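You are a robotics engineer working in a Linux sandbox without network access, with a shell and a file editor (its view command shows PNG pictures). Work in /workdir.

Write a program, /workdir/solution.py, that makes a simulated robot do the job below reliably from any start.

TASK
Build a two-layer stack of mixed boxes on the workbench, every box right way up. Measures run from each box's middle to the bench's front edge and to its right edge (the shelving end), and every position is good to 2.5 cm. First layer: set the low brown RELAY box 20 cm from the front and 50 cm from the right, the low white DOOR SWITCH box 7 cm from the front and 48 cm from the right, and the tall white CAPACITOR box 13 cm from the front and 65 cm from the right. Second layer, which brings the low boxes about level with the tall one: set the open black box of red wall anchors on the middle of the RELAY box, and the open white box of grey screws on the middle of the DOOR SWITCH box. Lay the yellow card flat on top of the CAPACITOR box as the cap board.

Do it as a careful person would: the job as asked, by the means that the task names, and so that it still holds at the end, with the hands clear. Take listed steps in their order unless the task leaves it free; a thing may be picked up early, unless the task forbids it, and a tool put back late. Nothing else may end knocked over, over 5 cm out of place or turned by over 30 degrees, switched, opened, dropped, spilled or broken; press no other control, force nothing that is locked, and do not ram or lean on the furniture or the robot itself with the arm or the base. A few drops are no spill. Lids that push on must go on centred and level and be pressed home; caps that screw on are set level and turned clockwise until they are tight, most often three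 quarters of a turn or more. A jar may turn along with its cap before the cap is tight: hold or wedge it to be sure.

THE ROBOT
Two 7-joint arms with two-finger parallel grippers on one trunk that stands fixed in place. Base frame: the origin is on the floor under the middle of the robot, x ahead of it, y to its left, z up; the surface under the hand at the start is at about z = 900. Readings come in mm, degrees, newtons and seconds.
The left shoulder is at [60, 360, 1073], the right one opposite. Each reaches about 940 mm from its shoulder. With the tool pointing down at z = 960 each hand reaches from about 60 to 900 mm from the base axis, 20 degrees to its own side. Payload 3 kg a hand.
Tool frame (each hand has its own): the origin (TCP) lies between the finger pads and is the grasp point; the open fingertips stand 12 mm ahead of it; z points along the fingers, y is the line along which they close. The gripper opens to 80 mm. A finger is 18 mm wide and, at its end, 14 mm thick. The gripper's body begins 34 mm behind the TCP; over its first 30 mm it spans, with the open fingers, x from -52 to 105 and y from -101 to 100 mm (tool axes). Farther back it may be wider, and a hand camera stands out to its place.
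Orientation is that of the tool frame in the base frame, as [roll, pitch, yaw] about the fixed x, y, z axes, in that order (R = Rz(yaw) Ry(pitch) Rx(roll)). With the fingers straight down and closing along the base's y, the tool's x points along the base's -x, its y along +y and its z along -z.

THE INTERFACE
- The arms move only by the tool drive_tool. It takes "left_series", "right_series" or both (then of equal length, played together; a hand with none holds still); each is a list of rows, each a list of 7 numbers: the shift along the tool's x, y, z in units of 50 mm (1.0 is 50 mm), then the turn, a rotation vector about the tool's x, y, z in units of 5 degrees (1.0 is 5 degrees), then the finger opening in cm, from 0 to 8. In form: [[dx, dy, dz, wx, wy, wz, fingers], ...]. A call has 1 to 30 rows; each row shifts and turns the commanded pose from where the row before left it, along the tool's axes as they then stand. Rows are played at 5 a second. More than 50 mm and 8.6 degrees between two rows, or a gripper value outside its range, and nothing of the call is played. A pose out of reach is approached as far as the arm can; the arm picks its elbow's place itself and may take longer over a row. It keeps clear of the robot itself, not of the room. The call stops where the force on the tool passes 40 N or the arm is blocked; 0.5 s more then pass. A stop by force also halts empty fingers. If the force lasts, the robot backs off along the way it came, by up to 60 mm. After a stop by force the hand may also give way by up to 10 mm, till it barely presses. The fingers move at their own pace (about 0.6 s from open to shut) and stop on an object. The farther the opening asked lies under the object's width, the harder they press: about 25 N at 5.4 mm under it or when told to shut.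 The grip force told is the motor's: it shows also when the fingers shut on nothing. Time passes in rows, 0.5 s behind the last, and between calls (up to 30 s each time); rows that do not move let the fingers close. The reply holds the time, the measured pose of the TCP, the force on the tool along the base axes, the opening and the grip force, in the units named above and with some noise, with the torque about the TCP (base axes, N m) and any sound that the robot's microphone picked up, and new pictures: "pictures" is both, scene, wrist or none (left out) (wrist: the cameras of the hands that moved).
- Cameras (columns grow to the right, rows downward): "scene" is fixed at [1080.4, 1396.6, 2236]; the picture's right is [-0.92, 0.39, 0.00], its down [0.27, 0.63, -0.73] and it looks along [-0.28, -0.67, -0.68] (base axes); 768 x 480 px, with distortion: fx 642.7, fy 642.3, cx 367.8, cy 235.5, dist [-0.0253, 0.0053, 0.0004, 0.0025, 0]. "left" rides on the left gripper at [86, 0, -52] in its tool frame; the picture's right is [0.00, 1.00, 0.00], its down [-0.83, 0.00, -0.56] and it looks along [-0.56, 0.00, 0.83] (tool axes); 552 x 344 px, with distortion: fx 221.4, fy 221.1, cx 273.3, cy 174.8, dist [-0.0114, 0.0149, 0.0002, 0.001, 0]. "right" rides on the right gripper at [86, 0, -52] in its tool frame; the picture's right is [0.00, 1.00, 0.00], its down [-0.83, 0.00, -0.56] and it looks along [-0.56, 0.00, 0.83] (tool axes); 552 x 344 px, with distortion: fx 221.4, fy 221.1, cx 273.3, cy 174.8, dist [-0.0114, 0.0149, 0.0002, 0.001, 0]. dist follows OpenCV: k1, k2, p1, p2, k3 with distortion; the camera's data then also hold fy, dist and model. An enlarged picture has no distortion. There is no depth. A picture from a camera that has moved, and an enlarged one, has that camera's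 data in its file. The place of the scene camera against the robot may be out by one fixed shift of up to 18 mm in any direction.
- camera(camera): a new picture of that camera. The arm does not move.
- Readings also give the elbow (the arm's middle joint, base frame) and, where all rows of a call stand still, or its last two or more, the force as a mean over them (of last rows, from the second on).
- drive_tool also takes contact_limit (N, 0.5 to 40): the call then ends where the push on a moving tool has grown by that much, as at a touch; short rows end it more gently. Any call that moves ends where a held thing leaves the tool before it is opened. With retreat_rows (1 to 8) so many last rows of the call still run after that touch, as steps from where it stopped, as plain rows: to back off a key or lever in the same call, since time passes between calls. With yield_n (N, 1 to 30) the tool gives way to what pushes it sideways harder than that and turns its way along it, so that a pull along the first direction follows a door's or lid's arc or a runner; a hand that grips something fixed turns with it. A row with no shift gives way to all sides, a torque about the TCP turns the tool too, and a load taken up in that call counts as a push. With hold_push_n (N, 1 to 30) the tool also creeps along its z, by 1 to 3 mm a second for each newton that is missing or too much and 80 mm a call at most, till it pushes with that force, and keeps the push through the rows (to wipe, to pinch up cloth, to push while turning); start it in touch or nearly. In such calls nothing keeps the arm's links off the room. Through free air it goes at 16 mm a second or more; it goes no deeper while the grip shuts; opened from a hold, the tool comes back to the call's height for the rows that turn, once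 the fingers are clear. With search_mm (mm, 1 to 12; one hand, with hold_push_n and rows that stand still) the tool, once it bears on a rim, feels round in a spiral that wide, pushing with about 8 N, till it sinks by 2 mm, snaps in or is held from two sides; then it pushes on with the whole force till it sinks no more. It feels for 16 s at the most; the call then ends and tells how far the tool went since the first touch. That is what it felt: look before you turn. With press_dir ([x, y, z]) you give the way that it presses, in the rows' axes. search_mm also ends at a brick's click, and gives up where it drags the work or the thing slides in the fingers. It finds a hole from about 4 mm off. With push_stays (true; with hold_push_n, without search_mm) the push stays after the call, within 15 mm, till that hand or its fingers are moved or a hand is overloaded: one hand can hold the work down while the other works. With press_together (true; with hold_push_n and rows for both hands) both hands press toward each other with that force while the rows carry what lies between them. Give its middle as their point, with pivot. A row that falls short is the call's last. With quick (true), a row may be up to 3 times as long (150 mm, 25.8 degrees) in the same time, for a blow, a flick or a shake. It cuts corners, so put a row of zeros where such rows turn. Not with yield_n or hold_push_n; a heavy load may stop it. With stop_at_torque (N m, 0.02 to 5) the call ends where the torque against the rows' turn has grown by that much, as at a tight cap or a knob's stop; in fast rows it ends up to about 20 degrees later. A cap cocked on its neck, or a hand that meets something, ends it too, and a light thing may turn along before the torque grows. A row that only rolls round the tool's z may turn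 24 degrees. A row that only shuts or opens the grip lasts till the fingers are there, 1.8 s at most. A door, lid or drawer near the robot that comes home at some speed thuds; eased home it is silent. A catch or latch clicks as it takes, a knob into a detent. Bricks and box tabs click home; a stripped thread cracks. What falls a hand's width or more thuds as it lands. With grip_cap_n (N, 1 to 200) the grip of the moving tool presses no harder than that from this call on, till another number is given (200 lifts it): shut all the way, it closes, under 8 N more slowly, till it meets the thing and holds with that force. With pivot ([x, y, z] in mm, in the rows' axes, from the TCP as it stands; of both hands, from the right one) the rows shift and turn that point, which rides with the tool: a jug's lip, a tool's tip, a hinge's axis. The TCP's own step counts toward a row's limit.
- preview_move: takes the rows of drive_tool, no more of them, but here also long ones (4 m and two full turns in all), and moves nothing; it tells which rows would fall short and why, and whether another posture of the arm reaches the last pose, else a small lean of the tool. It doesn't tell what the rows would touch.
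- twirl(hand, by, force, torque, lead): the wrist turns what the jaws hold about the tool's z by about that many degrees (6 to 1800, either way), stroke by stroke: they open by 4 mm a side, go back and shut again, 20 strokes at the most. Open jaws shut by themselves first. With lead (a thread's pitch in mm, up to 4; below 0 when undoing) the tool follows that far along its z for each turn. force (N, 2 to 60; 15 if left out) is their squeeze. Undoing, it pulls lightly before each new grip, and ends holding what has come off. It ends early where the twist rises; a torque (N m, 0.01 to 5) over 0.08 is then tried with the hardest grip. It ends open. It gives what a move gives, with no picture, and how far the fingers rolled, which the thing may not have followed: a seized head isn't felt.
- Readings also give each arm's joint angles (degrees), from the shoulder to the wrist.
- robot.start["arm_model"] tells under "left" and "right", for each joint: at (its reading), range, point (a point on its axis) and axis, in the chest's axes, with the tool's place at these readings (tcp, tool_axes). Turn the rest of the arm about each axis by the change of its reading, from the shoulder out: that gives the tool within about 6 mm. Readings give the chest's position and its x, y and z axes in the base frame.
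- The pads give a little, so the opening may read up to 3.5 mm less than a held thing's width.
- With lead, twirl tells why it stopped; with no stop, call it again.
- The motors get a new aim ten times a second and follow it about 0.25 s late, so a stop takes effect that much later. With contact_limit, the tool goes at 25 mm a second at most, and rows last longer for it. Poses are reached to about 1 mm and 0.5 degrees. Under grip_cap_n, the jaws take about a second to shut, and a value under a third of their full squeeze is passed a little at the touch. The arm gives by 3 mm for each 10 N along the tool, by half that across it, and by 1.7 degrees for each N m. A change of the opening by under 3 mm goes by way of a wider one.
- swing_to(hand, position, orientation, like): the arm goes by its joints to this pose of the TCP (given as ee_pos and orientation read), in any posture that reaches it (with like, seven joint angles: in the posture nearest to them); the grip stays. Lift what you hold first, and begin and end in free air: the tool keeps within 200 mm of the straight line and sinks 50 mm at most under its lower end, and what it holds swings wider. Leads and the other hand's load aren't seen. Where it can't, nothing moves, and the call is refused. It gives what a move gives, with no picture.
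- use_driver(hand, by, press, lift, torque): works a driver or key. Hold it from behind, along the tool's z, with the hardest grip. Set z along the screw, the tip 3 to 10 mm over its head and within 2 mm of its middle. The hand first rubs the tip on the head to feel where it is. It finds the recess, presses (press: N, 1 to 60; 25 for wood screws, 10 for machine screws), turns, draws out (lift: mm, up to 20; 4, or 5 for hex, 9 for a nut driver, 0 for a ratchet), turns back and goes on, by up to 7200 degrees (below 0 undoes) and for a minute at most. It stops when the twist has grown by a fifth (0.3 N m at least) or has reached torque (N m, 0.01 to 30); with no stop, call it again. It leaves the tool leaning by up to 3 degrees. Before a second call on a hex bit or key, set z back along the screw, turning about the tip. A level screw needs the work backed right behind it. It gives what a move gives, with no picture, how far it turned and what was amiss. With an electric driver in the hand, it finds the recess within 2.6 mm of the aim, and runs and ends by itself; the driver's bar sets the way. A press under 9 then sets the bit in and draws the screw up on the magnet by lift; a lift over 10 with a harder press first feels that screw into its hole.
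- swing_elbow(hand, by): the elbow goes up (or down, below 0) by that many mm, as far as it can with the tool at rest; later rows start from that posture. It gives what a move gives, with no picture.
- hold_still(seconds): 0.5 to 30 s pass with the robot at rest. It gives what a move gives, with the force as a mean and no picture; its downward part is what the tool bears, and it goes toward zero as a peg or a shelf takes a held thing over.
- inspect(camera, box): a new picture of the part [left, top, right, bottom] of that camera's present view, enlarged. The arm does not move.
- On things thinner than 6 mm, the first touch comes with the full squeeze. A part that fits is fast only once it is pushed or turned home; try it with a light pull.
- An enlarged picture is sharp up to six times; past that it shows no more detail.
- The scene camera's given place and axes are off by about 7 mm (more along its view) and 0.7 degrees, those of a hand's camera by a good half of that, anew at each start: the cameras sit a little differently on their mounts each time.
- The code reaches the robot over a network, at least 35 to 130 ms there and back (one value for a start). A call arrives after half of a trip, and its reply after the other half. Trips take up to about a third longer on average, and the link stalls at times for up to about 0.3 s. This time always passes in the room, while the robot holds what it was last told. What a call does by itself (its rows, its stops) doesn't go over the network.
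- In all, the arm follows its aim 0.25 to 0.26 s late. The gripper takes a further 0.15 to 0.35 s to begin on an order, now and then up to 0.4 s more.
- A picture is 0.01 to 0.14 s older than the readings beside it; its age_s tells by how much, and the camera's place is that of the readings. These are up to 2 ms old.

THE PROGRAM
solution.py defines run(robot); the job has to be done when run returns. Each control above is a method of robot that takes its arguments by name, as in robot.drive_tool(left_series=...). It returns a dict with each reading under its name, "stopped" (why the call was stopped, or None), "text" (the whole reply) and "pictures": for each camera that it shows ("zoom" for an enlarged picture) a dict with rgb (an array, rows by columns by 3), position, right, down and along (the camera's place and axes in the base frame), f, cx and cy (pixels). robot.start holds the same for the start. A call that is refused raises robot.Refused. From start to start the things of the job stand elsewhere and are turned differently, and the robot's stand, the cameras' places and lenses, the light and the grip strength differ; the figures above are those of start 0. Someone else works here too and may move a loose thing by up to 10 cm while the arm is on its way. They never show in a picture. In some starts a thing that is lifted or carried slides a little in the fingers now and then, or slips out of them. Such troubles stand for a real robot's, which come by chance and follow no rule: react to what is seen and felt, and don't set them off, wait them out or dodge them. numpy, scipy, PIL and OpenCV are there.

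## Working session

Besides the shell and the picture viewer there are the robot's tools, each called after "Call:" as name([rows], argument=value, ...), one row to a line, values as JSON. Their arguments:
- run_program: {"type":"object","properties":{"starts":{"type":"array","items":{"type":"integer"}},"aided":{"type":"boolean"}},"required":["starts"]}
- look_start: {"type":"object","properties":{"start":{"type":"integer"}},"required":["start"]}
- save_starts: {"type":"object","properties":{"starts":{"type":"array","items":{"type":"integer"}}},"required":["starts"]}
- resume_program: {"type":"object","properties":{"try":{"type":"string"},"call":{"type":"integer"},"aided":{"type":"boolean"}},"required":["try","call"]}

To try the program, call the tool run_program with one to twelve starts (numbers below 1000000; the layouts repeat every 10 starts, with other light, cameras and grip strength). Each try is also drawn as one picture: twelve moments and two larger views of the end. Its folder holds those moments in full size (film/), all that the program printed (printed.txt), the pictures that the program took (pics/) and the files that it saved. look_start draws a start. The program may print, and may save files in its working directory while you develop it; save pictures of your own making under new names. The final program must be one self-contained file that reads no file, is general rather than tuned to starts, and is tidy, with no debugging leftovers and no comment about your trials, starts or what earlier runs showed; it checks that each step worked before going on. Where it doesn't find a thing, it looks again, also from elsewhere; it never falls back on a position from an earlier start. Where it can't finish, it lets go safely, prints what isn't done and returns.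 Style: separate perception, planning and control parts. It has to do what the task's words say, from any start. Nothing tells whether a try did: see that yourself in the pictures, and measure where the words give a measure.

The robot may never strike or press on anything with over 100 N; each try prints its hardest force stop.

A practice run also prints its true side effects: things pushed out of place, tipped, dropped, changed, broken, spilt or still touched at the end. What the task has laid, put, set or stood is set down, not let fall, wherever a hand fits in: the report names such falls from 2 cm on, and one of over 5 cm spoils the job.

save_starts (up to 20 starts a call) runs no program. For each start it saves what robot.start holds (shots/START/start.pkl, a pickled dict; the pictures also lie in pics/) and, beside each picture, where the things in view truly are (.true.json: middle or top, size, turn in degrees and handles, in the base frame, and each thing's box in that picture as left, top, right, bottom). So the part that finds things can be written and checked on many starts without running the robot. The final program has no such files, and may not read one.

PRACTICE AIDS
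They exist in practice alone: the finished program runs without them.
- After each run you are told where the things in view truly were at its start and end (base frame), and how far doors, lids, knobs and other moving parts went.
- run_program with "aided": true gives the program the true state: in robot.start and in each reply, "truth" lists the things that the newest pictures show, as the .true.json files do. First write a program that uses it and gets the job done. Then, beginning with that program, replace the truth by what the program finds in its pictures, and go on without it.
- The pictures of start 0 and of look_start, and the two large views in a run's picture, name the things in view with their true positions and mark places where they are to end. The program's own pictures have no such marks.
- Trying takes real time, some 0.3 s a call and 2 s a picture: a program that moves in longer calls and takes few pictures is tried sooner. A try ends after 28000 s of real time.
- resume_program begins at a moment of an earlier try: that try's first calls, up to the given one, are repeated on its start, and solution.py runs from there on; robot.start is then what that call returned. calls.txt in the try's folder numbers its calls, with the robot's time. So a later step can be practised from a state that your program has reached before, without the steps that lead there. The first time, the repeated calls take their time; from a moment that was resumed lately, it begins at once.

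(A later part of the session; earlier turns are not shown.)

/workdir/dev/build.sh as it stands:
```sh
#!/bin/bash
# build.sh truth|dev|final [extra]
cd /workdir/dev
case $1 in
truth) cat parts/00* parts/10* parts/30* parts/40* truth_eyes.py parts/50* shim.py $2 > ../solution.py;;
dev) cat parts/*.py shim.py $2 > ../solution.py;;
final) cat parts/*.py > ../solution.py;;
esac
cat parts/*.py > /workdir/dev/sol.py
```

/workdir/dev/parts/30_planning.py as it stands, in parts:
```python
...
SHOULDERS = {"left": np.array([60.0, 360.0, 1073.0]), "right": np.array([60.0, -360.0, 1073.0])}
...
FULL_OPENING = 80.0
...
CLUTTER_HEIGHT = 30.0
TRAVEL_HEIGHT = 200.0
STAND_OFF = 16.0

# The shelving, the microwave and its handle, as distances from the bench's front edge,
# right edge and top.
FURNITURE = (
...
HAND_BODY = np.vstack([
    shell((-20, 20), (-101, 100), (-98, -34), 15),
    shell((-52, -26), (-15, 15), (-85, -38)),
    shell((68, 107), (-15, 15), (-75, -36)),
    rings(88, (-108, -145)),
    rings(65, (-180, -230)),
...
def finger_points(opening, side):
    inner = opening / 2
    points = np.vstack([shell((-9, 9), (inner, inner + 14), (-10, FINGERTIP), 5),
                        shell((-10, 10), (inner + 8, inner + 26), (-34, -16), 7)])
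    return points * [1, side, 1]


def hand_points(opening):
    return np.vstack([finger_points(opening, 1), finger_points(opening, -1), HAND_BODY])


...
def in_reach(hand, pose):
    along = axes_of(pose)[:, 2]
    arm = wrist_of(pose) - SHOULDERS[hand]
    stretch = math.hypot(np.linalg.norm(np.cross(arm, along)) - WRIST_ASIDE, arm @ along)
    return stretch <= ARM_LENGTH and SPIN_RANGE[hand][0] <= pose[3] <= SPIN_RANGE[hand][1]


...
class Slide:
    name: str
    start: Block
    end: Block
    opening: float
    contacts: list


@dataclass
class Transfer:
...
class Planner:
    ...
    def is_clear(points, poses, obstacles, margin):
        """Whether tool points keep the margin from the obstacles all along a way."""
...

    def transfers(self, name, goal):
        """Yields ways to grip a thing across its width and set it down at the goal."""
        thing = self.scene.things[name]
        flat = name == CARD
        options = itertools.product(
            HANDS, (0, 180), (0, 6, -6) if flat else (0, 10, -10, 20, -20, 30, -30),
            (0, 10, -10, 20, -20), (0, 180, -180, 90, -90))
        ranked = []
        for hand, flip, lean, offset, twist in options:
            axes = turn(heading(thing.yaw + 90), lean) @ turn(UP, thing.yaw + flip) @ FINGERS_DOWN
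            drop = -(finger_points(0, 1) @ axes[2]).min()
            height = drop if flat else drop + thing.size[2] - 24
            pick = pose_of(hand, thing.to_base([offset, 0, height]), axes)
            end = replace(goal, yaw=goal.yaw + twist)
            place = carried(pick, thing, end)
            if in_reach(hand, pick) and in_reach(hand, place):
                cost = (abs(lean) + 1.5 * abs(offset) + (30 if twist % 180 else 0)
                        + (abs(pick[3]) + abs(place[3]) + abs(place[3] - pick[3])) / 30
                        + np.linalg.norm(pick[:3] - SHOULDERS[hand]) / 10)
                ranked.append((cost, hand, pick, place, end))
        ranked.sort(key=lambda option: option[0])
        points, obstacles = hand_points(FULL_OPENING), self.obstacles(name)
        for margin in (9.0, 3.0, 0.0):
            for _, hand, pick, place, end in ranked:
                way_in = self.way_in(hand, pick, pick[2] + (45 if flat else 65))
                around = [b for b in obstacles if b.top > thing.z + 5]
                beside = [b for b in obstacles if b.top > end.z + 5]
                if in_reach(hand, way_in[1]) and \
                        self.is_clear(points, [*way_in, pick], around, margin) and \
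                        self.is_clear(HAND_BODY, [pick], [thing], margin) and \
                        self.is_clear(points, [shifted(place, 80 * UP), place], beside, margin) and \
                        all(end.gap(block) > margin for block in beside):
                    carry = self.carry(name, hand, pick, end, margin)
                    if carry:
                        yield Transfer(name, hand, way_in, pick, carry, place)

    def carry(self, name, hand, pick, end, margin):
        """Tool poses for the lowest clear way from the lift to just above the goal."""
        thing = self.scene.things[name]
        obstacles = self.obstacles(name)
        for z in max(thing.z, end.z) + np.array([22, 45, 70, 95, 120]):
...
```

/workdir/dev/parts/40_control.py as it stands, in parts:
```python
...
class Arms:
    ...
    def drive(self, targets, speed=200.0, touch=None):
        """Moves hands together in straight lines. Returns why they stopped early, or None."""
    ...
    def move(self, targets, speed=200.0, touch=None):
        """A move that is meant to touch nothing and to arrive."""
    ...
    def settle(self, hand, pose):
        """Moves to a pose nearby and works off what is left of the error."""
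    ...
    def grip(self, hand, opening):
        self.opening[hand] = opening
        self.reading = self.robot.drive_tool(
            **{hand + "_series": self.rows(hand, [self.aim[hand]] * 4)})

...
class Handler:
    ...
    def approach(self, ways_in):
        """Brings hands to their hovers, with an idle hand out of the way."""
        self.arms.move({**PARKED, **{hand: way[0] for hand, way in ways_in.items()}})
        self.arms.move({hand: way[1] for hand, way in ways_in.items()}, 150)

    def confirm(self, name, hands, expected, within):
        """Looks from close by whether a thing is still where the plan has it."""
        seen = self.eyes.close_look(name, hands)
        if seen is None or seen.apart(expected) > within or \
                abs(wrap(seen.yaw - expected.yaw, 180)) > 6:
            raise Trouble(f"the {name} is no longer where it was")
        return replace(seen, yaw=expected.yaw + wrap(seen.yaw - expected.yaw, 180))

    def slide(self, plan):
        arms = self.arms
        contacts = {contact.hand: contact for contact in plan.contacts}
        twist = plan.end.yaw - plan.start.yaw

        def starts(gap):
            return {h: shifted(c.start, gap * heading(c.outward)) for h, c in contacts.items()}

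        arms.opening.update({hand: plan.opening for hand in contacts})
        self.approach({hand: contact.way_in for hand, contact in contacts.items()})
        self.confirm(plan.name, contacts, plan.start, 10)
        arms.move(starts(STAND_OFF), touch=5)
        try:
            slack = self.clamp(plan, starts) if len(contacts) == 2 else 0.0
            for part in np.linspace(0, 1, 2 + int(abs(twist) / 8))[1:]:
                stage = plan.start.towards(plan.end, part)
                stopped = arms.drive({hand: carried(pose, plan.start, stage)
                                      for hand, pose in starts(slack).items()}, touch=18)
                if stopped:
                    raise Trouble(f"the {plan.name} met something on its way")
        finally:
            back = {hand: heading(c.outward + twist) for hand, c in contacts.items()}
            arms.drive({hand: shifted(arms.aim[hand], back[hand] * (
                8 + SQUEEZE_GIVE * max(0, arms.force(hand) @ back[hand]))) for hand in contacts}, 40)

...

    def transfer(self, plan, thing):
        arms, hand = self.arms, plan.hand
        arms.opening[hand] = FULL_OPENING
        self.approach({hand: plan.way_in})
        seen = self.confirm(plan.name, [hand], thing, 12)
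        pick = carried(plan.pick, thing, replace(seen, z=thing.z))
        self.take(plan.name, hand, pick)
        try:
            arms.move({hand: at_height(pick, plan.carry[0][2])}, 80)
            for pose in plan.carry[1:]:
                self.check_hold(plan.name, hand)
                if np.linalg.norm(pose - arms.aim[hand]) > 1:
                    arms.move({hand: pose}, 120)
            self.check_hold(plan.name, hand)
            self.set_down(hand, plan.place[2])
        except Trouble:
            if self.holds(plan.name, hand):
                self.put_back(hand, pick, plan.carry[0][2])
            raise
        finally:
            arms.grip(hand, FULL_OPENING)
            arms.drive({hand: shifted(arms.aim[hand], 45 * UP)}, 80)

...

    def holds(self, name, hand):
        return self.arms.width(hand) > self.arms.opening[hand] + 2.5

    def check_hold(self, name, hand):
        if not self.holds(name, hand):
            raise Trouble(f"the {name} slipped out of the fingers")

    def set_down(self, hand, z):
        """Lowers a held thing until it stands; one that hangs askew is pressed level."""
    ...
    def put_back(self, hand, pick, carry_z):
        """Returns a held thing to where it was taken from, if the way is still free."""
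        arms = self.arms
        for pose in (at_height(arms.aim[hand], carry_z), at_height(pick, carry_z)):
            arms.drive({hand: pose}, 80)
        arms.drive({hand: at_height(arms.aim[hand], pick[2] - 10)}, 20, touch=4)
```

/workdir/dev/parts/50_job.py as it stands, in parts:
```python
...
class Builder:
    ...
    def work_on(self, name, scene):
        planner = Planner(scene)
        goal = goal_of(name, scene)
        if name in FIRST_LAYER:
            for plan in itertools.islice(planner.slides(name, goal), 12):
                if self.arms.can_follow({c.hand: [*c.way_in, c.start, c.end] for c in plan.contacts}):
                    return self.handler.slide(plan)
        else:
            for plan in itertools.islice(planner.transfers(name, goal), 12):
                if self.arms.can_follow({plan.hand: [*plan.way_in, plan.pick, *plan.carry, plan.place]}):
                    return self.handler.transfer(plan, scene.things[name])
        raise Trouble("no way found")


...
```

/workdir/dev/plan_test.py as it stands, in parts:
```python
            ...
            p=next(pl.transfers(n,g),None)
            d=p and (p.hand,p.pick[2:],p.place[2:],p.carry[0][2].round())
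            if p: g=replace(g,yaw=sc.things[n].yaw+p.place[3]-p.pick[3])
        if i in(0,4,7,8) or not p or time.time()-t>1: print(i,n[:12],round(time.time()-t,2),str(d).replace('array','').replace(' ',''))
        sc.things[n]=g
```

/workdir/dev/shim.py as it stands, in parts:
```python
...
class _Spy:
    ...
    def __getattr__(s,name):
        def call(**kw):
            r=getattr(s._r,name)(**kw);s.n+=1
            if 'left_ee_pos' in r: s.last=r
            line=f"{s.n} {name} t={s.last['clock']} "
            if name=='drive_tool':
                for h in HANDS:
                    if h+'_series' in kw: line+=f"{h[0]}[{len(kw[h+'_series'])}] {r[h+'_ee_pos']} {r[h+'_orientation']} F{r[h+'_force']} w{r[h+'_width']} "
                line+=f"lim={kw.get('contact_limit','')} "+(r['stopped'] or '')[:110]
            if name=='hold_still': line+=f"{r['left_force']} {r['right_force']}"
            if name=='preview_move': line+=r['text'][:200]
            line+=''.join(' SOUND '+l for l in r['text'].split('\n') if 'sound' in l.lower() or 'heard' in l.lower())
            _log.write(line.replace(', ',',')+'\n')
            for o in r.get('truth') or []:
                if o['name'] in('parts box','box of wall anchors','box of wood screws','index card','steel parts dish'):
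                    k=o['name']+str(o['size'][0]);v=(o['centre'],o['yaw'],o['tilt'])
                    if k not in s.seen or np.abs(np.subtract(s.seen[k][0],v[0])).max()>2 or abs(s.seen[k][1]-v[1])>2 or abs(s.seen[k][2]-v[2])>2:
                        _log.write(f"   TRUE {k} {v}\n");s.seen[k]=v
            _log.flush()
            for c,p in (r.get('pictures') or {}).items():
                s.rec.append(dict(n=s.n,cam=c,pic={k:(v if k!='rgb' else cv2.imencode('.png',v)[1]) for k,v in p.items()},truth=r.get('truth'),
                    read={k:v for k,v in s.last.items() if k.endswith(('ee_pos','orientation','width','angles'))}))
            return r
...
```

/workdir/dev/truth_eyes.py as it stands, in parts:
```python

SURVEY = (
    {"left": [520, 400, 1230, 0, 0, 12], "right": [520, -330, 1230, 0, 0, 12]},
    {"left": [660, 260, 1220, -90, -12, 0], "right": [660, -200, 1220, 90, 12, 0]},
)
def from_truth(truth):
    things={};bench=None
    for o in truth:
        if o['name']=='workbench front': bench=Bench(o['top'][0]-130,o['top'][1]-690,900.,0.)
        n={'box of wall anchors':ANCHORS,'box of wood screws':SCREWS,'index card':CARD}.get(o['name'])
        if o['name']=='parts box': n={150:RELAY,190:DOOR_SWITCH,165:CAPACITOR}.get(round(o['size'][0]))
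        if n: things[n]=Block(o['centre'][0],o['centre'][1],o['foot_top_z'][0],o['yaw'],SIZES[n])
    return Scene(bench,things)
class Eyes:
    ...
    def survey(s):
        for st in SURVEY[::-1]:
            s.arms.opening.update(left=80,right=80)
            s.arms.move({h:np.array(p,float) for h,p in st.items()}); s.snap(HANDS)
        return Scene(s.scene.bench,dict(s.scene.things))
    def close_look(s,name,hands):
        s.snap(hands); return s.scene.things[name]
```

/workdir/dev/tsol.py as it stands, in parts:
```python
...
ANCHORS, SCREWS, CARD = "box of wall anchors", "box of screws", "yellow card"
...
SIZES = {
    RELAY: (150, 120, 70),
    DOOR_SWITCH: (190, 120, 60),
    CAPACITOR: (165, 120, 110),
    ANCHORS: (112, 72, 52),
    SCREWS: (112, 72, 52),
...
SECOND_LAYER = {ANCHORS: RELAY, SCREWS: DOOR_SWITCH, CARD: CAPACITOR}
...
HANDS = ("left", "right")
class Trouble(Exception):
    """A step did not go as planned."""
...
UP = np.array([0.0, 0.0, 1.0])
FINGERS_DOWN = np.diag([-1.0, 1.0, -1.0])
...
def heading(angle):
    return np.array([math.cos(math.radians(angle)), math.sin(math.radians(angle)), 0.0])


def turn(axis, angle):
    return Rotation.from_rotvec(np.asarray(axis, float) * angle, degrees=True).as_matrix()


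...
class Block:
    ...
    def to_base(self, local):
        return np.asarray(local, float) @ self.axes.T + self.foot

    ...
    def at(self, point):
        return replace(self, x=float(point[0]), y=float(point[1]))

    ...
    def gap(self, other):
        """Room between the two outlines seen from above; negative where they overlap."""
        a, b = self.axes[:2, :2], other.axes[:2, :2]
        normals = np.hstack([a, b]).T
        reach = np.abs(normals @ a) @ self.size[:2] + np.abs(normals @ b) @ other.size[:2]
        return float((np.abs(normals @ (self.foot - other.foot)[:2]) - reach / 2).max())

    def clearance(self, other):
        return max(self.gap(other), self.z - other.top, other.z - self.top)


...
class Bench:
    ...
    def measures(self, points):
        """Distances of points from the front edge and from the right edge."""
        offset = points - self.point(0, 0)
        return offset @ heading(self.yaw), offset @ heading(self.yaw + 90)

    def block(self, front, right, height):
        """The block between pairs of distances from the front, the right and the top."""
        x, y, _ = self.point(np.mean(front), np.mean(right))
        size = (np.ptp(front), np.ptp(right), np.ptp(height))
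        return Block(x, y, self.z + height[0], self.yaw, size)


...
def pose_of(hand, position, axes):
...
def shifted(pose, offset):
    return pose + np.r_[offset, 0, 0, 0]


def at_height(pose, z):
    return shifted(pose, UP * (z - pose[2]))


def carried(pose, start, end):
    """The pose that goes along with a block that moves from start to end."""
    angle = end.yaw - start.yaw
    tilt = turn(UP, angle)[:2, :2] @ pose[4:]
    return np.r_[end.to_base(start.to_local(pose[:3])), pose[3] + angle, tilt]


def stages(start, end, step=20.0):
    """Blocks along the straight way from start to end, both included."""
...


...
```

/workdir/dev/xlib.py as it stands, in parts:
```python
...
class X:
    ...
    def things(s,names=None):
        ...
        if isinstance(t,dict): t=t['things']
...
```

View /tmp/m0.png

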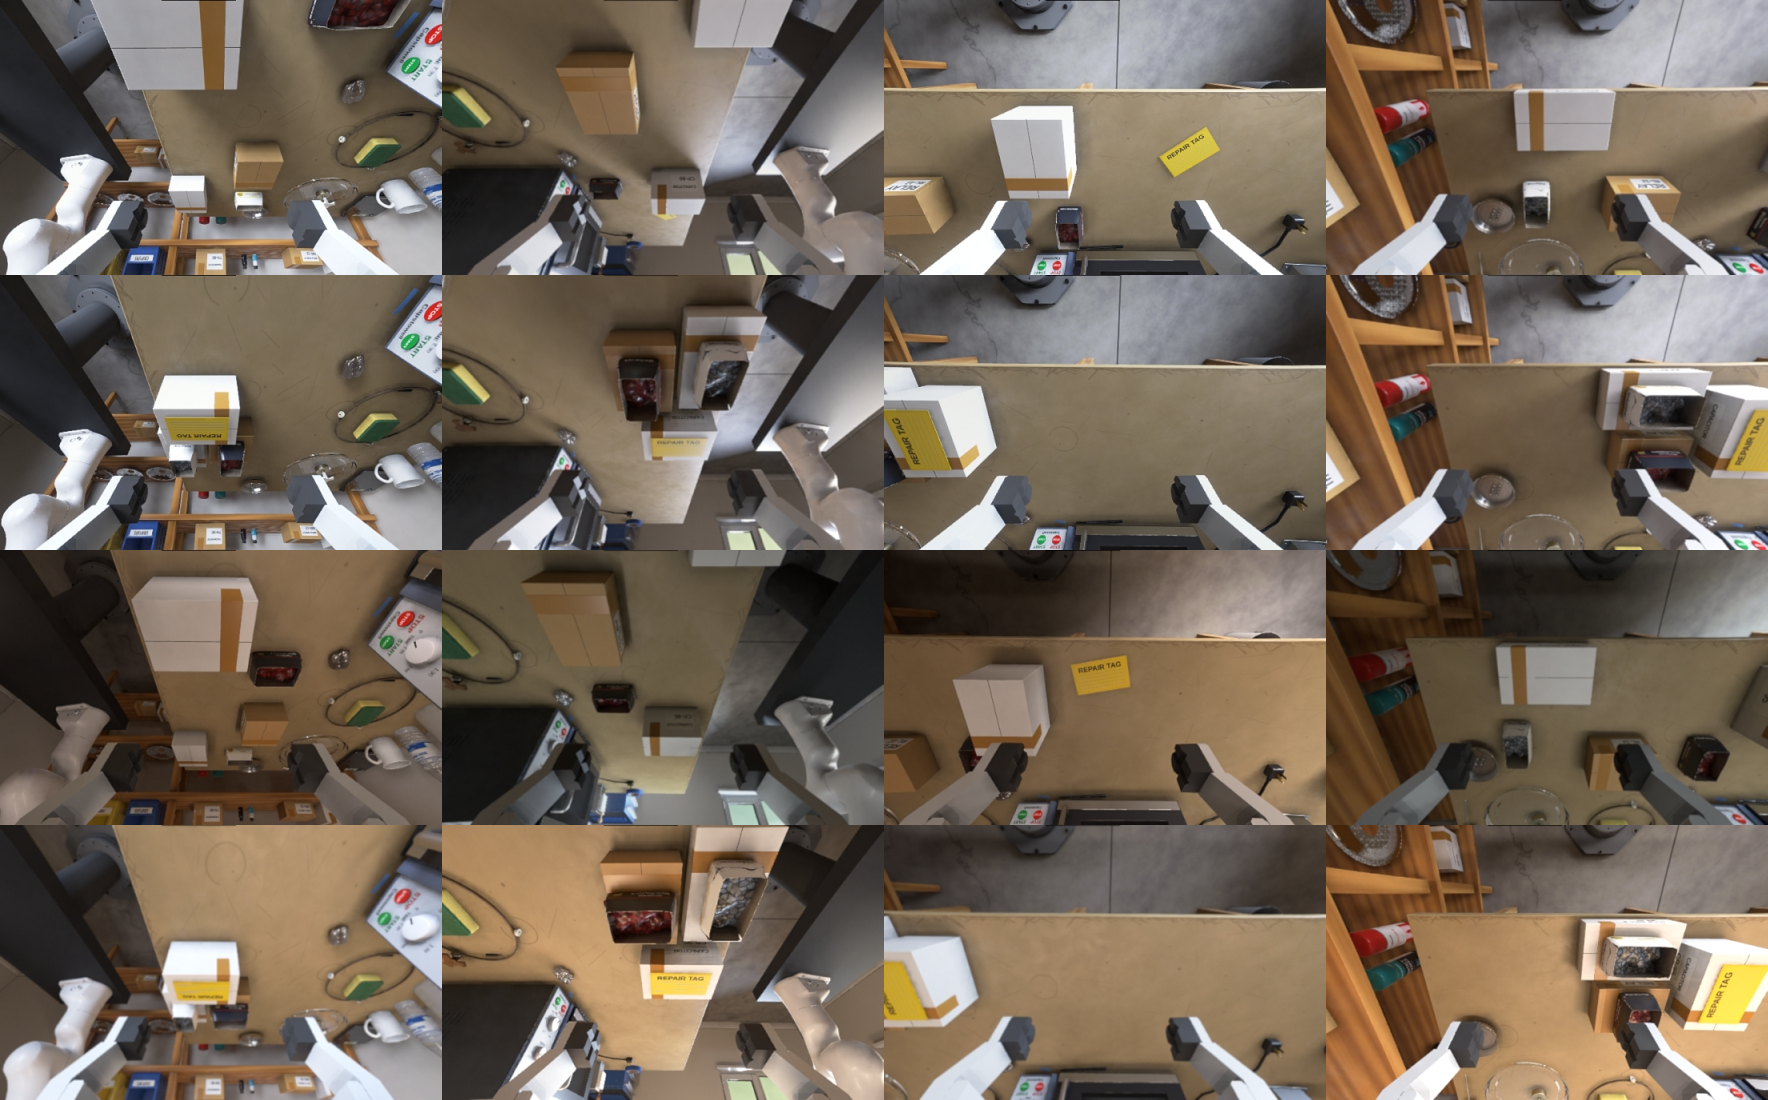

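```bash
cd /workdir/dev; python3 - <<'EOF'
import re
s=open('truth_eyes.py').read()
s=re.sub(r'SURVEY = \(.*?\n\)\n','''SURVEY = (
    {"left": [500, 330, 1270, 0, 0, 2], "right": [500, -250, 1270, 0, 0, 2]},
    {"left": [670, 250, 1260, -90, 20, 0], "right": [670, -200, 1260, 90, -20, 0]},
    {"left": [700, 130, 1240, -170, 0, -22], "right": [540, -330, 1240, 45, 0, 0]},
)
''',s,flags=re.S)
s=s.replace("        if n: things","        if n and o['foot_top_z'][0]<1030 and o['centre'][1]>-600 or n in SECOND_LAYER: things")
s=s.replace("for st in SURVEY[::-1]:","s.k=getattr(s,'k',0)+1\n        for st in (SURVEY if s.k%3==1 else SURVEY[1::-1]):")
s=s.replace("def close_look(s,name,hands):","def close_look(s,name,hands,expected):")
open('truth_eyes.py','w').write(s)

s=open('parts/30_planning.py').read()
a=s.index('    def transfers(');
s=s[:a]+'''    def transfers(self, name, goal):
        """Yields ways to grip a thing across its width and set it down at the goal."""
        thing = self.scene.things[name]
        points, obstacles = hand_points(FULL_OPENING), self.obstacles(name)
        around = [block for block in obstacles if block.top > thing.z + 5]
        beside = [block for block in obstacles if block.top > goal.z + 5]
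        grasps = self.grasps(name, goal)
        for margin, direct in ((8.0, False), (3.0, False), (3.0, True), (0.0, True)):
            for hand, pick, end in grasps:
                way_in = self.way_in(hand, pick, pick[2] + (45 if name == CARD else 65))
                place = carried(pick, thing, end)
                if not (in_reach(hand, way_in[1])
                        and all(end.gap(block) > margin for block in beside)
                        and self.is_clear(points, [*way_in, pick], around, margin)
                        and self.is_clear(HAND_BODY, [pick], [thing], margin)
                        and self.is_clear(points, [shifted(place, 80 * UP), place], beside, margin)):
                    continue
                for way in self.carry_ways(name, end, direct):
                    carry = [carried(pick, thing, block) for block in way]
                    if all(in_reach(hand, pose) for pose in carry) and \\
                            all(stage.clearance(block) > 1.5 * margin for a, b in zip(way, way[1:])
                                for stage in stages(a, b, 12)[1:] for block in obstacles) and \\
                            self.is_clear(points, carry, obstacles, margin):
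                        yield Transfer(name, thing, end, hand, way_in, pick, carry)
                        break

    def grasps(self, name, goal):
        """Hand, tool pose and resulting goal of all grips within reach, the best first."""
        thing = self.scene.things[name]
        leans = (0, 6, -6) if name == CARD else (0, 10, -10, 20, -20, 30, -30)
        ranked = []
        for hand, flip, lean, offset in itertools.product(HANDS, (0, 180), leans, (0, 10, -10, 20, -20)):
            axes = turn(heading(thing.yaw + 90), lean) @ turn(UP, thing.yaw + flip) @ FINGERS_DOWN
            height = max(0, thing.size[2] - GRIP_DEPTH) - (finger_points(0, 1) @ axes[2]).min()
            pick = pose_of(hand, thing.to_base([offset, 0, height]), axes)
            for twist in (0, 180, -180, 90, -90) if in_reach(hand, pick) else ():
                end = replace(goal, yaw=goal.yaw + twist)
                place = carried(pick, thing, end)
                crosswise = (40 if name == CARD else 8) if twist % 180 else 0
                cost = (abs(lean) + 1.5 * abs(offset) + crosswise
                        + (abs(pick[3]) + abs(place[3]) + abs(place[3] - pick[3])) / 30
                        + np.linalg.norm(pick[:3] - SHOULDERS[hand]) / 10)
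                if in_reach(hand, place):
                    ranked.append((cost, hand, pick, end))
        return [option[1:] for option in sorted(ranked, key=lambda option: option[0])]

    def carry_ways(self, name, end, direct):
        """Yields ways, as blocks, from the lift to just above the goal.

        A thing travels low over the bare bench, rises beside its support and crosses a single
        edge, so that it has little to fall on. A direct way leads straight over everything.
        """
        thing = self.scene.things[name]
        above = replace(end, z=end.z + SET_DOWN_HEIGHT)
        if direct or abs(thing.z - end.z) < 5:
            for z in max(thing.z, end.z) + np.array([SET_DOWN_HEIGHT, 45, 70, 95, 120]):
                yield [replace(thing, z=z), replace(end, z=z), above]
            return
        others = self.obstacles(name)
        landings = []
        for side in (0, 90, 180, 270) if name == CARD else (0, 180):
            for distance in range(60, 200, 5):
                landing = end.at(end.foot + distance * heading(end.yaw + side))
                if all(landing.gap(block) > 28 for block in others):
                    if self.bench.measures(landing.foot)[0] > 50:
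                        landings.append(landing)
                    break
        for landing in sorted(landings, key=thing.apart):
            for z in thing.z + np.array([CLUTTER_HEIGHT + 10, 60, 85]):
                yield [replace(thing, z=z), replace(landing, z=z), replace(landing, z=above.z), above]

'''
s=s.replace('''    name: str
    hand: str
    way_in: list
    pick: np.ndarray
    carry: list
    place: np.ndarray
''','''    name: str
    start: Block
    end: Block
    hand: str
    way_in: list
    pick: np.ndarray
    carry: list
''')
s=s.replace("STAND_OFF = 16.0\n","STAND_OFF = 16.0\nGRIP_DEPTH = 24.0\nSET_DOWN_HEIGHT = 15.0\n")
open('parts/30_planning.py','w').write(s)

s=open('parts/40_control.py').read()
s=s.replace("close_look(name, hands)","close_look(name, hands, expected)")
s=s.replace("        arms.move(starts(STAND_OFF), touch=5)\n","        arms.move(starts(STAND_OFF), touch=5)\n        self.confirm(plan.name, contacts, plan.start, 10)\n")
a=s.index('    def transfer(');b=s.index('    def holds(')
s=s[:a]+'''    def transfer(self, plan):
        arms, hand, name = self.arms, plan.hand, plan.name
        arms.opening[hand] = FULL_OPENING
        self.approach({hand: plan.way_in})
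        seen = self.confirm(name, [hand], plan.start, 12)
        pick = self.take(plan, seen)
        try:
            arms.move({hand: at_height(pick, plan.carry[0][2])}, 120)
            for pose in plan.carry[1:]:
                self.check_hold(name, hand)
                if np.linalg.norm(pose - arms.aim[hand]) > 1:
                    arms.move({hand: pose}, 220)
            self.check_hold(name, hand)
            self.eyes.close_look(name, [hand], plan.end)
            self.set_down(hand, plan.carry[-1][2] - SET_DOWN_HEIGHT)
        except Trouble:
            if self.holds(name, hand):
                self.put_back(hand, pick, plan.carry[0][2])
            raise
        finally:
            arms.grip(hand, FULL_OPENING)
            arms.drive({hand: shifted(arms.aim[hand], 45 * UP)}, 80)

    def take(self, plan, seen):
        """Lowers the open fingers round a thing and closes them on it. Returns the grip's pose."""
        arms, hand, name = self.arms, plan.hand, plan.name
        flat = name == CARD
        pick = carried(plan.pick, plan.start, replace(seen, z=plan.start.z))
        bias = arms.settle(hand, shifted(pick, (12 if flat else 36) * UP))
        self.confirm(name, [hand], seen, 6)
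        if flat:
            arms.drive({hand: shifted(pick + bias, -3 * UP)}, 15, touch=3)
        else:
            arms.move({hand: pick + bias}, touch=4)
        self.confirm(name, [hand], seen, 10)
        arms.grip(hand, SIZES[name][1] - (8 if flat else 16))
        if not self.holds(name, hand):
            arms.grip(hand, FULL_OPENING)
            raise Trouble(f"the fingers missed the {name}")
        return pick

'''+s[b:]
open('parts/40_control.py','w').write(s)
s=open('parts/50_job.py').read()
s=s.replace("*plan.carry, plan.place]","*plan.carry]").replace("transfer(plan, scene.things[name])","transfer(plan)")
open('parts/50_job.py','w').write(s)
s=open('shim.py').read()
s=s.replace("'steel parts dish'):","'steel parts dish') and o['centre'][1]>-600:")
open('shim.py','w').write(s)
s=open('plan_test.py').read()
s=s.replace("p.place[2:],p.carry[0][2].round())","[c[:4] for c in p.carry[1:]])").replace("g=replace(g,yaw=sc.things[n].yaw+p.place[3]-p.pick[3])","g=p.end").replace("if i in(0,4,7,8) or not p or time.time()-t>1:","if (i in(0,3,8) and n in SECOND_LAYER) or not p or time.time()-t>2:")
open('plan_test.py','w').write(s)
EOF
./build.sh truth; cat parts/00* parts/10* parts/30* parts/40* truth_eyes.py parts/50* > tsol.py; python3 plan_test.py
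```

```text
0 box of wall  0.15 ('left',([942.,0.,-0.,-20.]),[([789.,-41.,982.,0.]),([789.,-41.,1027.,0.]),([644.,-41.,1027.,0.])])
0 box of screw 0.09 ('right',([940.,0.,0.,-0.]),[([509.,-241.,980.,90.]),([509.,-241.,1015.,90.]),([509.,-61.,1015.,90.])])
0 yellow card 4.52 ('left',([912.,1.,0.,-0.]),[([570.,268.,952.,-90.]),([570.,268.,1037.,-90.]),([570.,113.,1037.,-90.])])
1 yellow card 4.54 ('left',([912.,10.,0.,-0.]),[([570.,218.,952.,-90.]),([570.,218.,1037.,-90.]),([570.,63.,1037.,-90.])])
2 yellow card 2.31 ('left',([912.,-12.,0.,-0.]),[([570.,218.,952.,-90.]),([570.,218.,1037.,-90.]),([570.,63.,1037.,-90.])])
3 box of wall  0.26 ('left',([942.,0.,-0.,-20.]),[([789.,-41.,1027.,0.]),([789.,-41.,1027.,0.]),([644.,-41.,1027.,0.])])
3 box of screw 0.09 ('right',([940.,0.,0.,-0.]),[([509.,-241.,980.,90.]),([509.,-241.,1015.,90.]),([509.,-61.,1015.,90.])])
3 yellow card 3.03 ('left',([912.,-65.,0.,-0.]),[([570.,268.,952.,-90.]),([570.,268.,1037.,-90.]),([570.,113.,1037.,-90.])])
4 yellow card 2.54 ('left',([912.,-52.,0.,-0.]),[([620.,218.,952.,-90.]),([620.,218.,1037.,-90.]),([620.,63.,1037.,-90.])])
5 yellow card 5.43 ('left',([912.,8.,0.,-0.]),[([570.,218.,952.,-90.]),([570.,218.,1037.,-90.]),([570.,63.,1037.,-90.])])
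8 box of wall  0.45 ('left',([942.,-180.,-0.,-20.]),[([694.,-141.,1057.,-180.]),([694.,-141.,1027.,-180.])])
8 box of screw 0.09 ('right',([940.,0.,0.,-0.]),[([559.,-341.,980.,90.]),([559.,-341.,1015.,90.]),([559.,-161.,1015.,90.])])
8 yellow card 1.22 ('left',([912.,-80.,0.,-0.]),[([620.,168.,952.,-90.]),([620.,168.,1037.,-90.]),([620.,13.,1037.,-90.])])
9 yellow card 4.65 ('left',([912.,5.,0.,-0.]),[([620.,168.,952.,-90.]),([620.,168.,1037.,-90.]),([620.,13.,1037.,-90.])])
```

```bash
cd /workdir/dev && ls -la . parts && cat parts/00_head.py parts/10_geometry.py
```

```text
.:
total 132
drwxr-xr-x 3 agent agent  4096 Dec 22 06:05 .
drwxr-xr-x 7 agent agent  4096 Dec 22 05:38 ..
-rwxr-xr-x 1 agent agent   312 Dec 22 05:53 build.sh
-rw-r--r-- 1 agent agent   792 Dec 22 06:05 data.py
-rw-r--r-- 1 agent agent   921 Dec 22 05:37 e1.py
-rw-r--r-- 1 agent agent  1732 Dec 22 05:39 e2.py
-rw-r--r-- 1 agent agent  2512 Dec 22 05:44 e3.py
-rw-r--r-- 1 agent agent   450 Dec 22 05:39 mont.py
-rw-r--r-- 1 agent agent  1476 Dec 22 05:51 ov.py
drwxr-xr-x 2 agent agent  4096 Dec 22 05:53 parts
-rw-r--r-- 1 agent agent   758 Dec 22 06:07 plan_test.py
-rw-r--r-- 1 agent agent  2347 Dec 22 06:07 shim.py
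-rw-r--r-- 1 agent agent 36407 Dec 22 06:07 sol.py
-rw-r--r-- 1 agent agent  1499 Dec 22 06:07 truth_eyes.py
-rw-r--r-- 1 agent agent 37906 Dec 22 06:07 tsol.py
-rw-r--r-- 1 agent agent  3017 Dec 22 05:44 xlib.py

parts:
total 52
drwxr-xr-x 2 agent agent  4096 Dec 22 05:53 .
drwxr-xr-x 3 agent agent  4096 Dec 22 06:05 ..
-rw-r--r-- 1 agent agent  1735 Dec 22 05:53 00_head.py
-rw-r--r-- 1 agent agent  5046 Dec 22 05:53 10_geometry.py
-rw-r--r-- 1 agent agent 16315 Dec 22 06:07 30_planning.py
-rw-r--r-- 1 agent agent 10751 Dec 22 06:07 40_control.py
-rw-r--r-- 1 agent agent  2560 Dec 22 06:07 50_job.py
"""Builds a two-layer stack of mixed boxes on the workbench.

The closed boxes are wider than a gripper opens, so they are slid to their places, between
both hands or, where only one fits, in front of one. The open boxes and the card are
gripped from above. After every move the bench is looked over again, and whatever is not
yet right is done next, in the task's order.

Lengths are in mm, angles in degrees and forces in N; places are in the robot's base frame.
"""
import itertools
import math
from dataclasses import dataclass, field, replace

import cv2
import numpy as np
from scipy.spatial.transform import Rotation

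# ======================================================================================
# The job
# ======================================================================================

RELAY, DOOR_SWITCH, CAPACITOR = "RELAY box", "DOOR SWITCH box", "CAPACITOR box"
ANCHORS, SCREWS, CARD = "box of wall anchors", "box of screws", "yellow card"

# Length, width and height.
SIZES = {
    RELAY: (150, 120, 70),
    DOOR_SWITCH: (190, 120, 60),
    CAPACITOR: (165, 120, 110),
    ANCHORS: (112, 72, 52),
    SCREWS: (112, 72, 52),
    CARD: (127, 76, 2),
}

# Distance from the front edge, from the right edge, and the turn that lets all three fit.
FIRST_LAYER = {RELAY: (200, 500, 90), DOOR_SWITCH: (70, 480, 90), CAPACITOR: (130, 650, 0)}

# Aiming this little off the measures keeps the boxes from rubbing on each other.
ELBOW_ROOM = {RELAY: (4, -1), DOOR_SWITCH: (-1, -1), CAPACITOR: (0, 3)}

# What goes on top of what.
SECOND_LAYER = {ANCHORS: RELAY, SCREWS: DOOR_SWITCH, CARD: CAPACITOR}

TOLERANCE = 25.0
HANDS = ("left", "right")


class Trouble(Exception):
    """A step did not go as planned."""


# ======================================================================================
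# Geometry
# ======================================================================================

UP = np.array([0.0, 0.0, 1.0])
FINGERS_DOWN = np.diag([-1.0, 1.0, -1.0])


def wrap(angle, period=360.0):
    return (angle + period / 2) % period - period / 2


def heading(angle):
    return np.array([math.cos(math.radians(angle)), math.sin(math.radians(angle)), 0.0])


def turn(axis, angle):
    return Rotation.from_rotvec(np.asarray(axis, float) * angle, degrees=True).as_matrix()


def lattice(xs, ys, zs):
    return np.stack(np.meshgrid(xs, ys, zs, indexing="ij"), -1).reshape(-1, 3).astype(float)


@dataclass(frozen=True)
class Block:
    """An upright cuboid: the middle of its foot, the heading of its length, and its size."""

    x: float
    y: float
    z: float
    yaw: float
    size: tuple

    @property
    def foot(self):
        return np.array([self.x, self.y, self.z])

    @property
    def top(self):
        return self.z + self.size[2]

    @property
    def axes(self):
        return np.stack([heading(self.yaw), heading(self.yaw + 90), UP], 1)

    def to_base(self, local):
        return np.asarray(local, float) @ self.axes.T + self.foot

    def to_local(self, points):
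        return (points - self.foot) @ self.axes

    def at(self, point):
        return replace(self, x=float(point[0]), y=float(point[1]))

    def towards(self, other, part):
        return replace(self, **{key: (1 - part) * getattr(self, key) + part * getattr(other, key)
                                for key in ("x", "y", "z", "yaw")})

    def apart(self, other):
        return math.hypot(self.x - other.x, self.y - other.y)

    def distance(self, points):
        """Signed distance of points from the surface."""
        half = np.array(self.size) / 2
        beyond = np.abs(self.to_local(points) - half * UP) - half
        return np.linalg.norm(np.maximum(beyond, 0), axis=-1) + np.minimum(beyond.max(-1), 0)

    def gap(self, other):
        """Room between the two outlines seen from above; negative where they overlap."""
        a, b = self.axes[:2, :2], other.axes[:2, :2]
        normals = np.hstack([a, b]).T
        reach = np.abs(normals @ a) @ self.size[:2] + np.abs(normals @ b) @ other.size[:2]
        return float((np.abs(normals @ (self.foot - other.foot)[:2]) - reach / 2).max())

    def clearance(self, other):
        return max(self.gap(other), self.z - other.top, other.z - self.top)


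@dataclass(frozen=True)
class Bench:
    """The bench top: its front right corner and the heading from its front to its back."""

    x: float
    y: float
    z: float
    yaw: float

    def point(self, front, right):
        corner = np.array([self.x, self.y, self.z])
        return corner + front * heading(self.yaw) + right * heading(self.yaw + 90)

    def measures(self, points):
        """Distances of points from the front edge and from the right edge."""
        offset = points - self.point(0, 0)
        return offset @ heading(self.yaw), offset @ heading(self.yaw + 90)

    def block(self, front, right, height):
        """The block between pairs of distances from the front, the right and the top."""
        x, y, _ = self.point(np.mean(front), np.mean(right))
        size = (np.ptp(front), np.ptp(right), np.ptp(height))
        return Block(x, y, self.z + height[0], self.yaw, size)


@dataclass
class Scene:
    bench: Bench
    things: dict = field(default_factory=dict)


# A tool pose is an array [x, y, z, spin, tilt x, tilt y]: the hand, fingers down, is spun
# about the vertical and then tilted about a level axis. Poses blend linearly, and a spin
# kept within the hand's range never winds the wrist up.
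SPIN_RANGE = {"left": (-180.0, 75.0), "right": (-75.0, 180.0)}


def axes_of(pose):
    return turn([pose[4], pose[5], 0], 1) @ turn(UP, pose[3]) @ FINGERS_DOWN


def pose_of(hand, position, axes):
    normal = np.cross(-UP, axes[:, 2])
    lean = math.degrees(math.atan2(np.linalg.norm(normal), -axes[2, 2]))
    tilt = normal * lean / max(np.linalg.norm(normal), 1e-9)
    spun = turn(tilt, -1) @ axes @ FINGERS_DOWN
    middle = np.mean(SPIN_RANGE[hand])
    spin = middle + wrap(math.degrees(math.atan2(spun[1, 0], spun[0, 0])) - middle)
    return np.array([*position, spin, tilt[0], tilt[1]])


def shifted(pose, offset):
    return pose + np.r_[offset, 0, 0, 0]


def at_height(pose, z):
    return shifted(pose, UP * (z - pose[2]))


def carried(pose, start, end):
    """The pose that goes along with a block that moves from start to end."""
    angle = end.yaw - start.yaw
    tilt = turn(UP, angle)[:2, :2] @ pose[4:]
    return np.r_[end.to_base(start.to_local(pose[:3])), pose[3] + angle, tilt]


def stages(start, end, step=20.0):
    """Blocks along the straight way from start to end, both included."""
    way = np.linalg.norm(end.foot - start.foot) + 2 * abs(end.yaw - start.yaw)
    return [start.towards(end, part) for part in np.linspace(0, 1, 2 + int(way / step))]
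```

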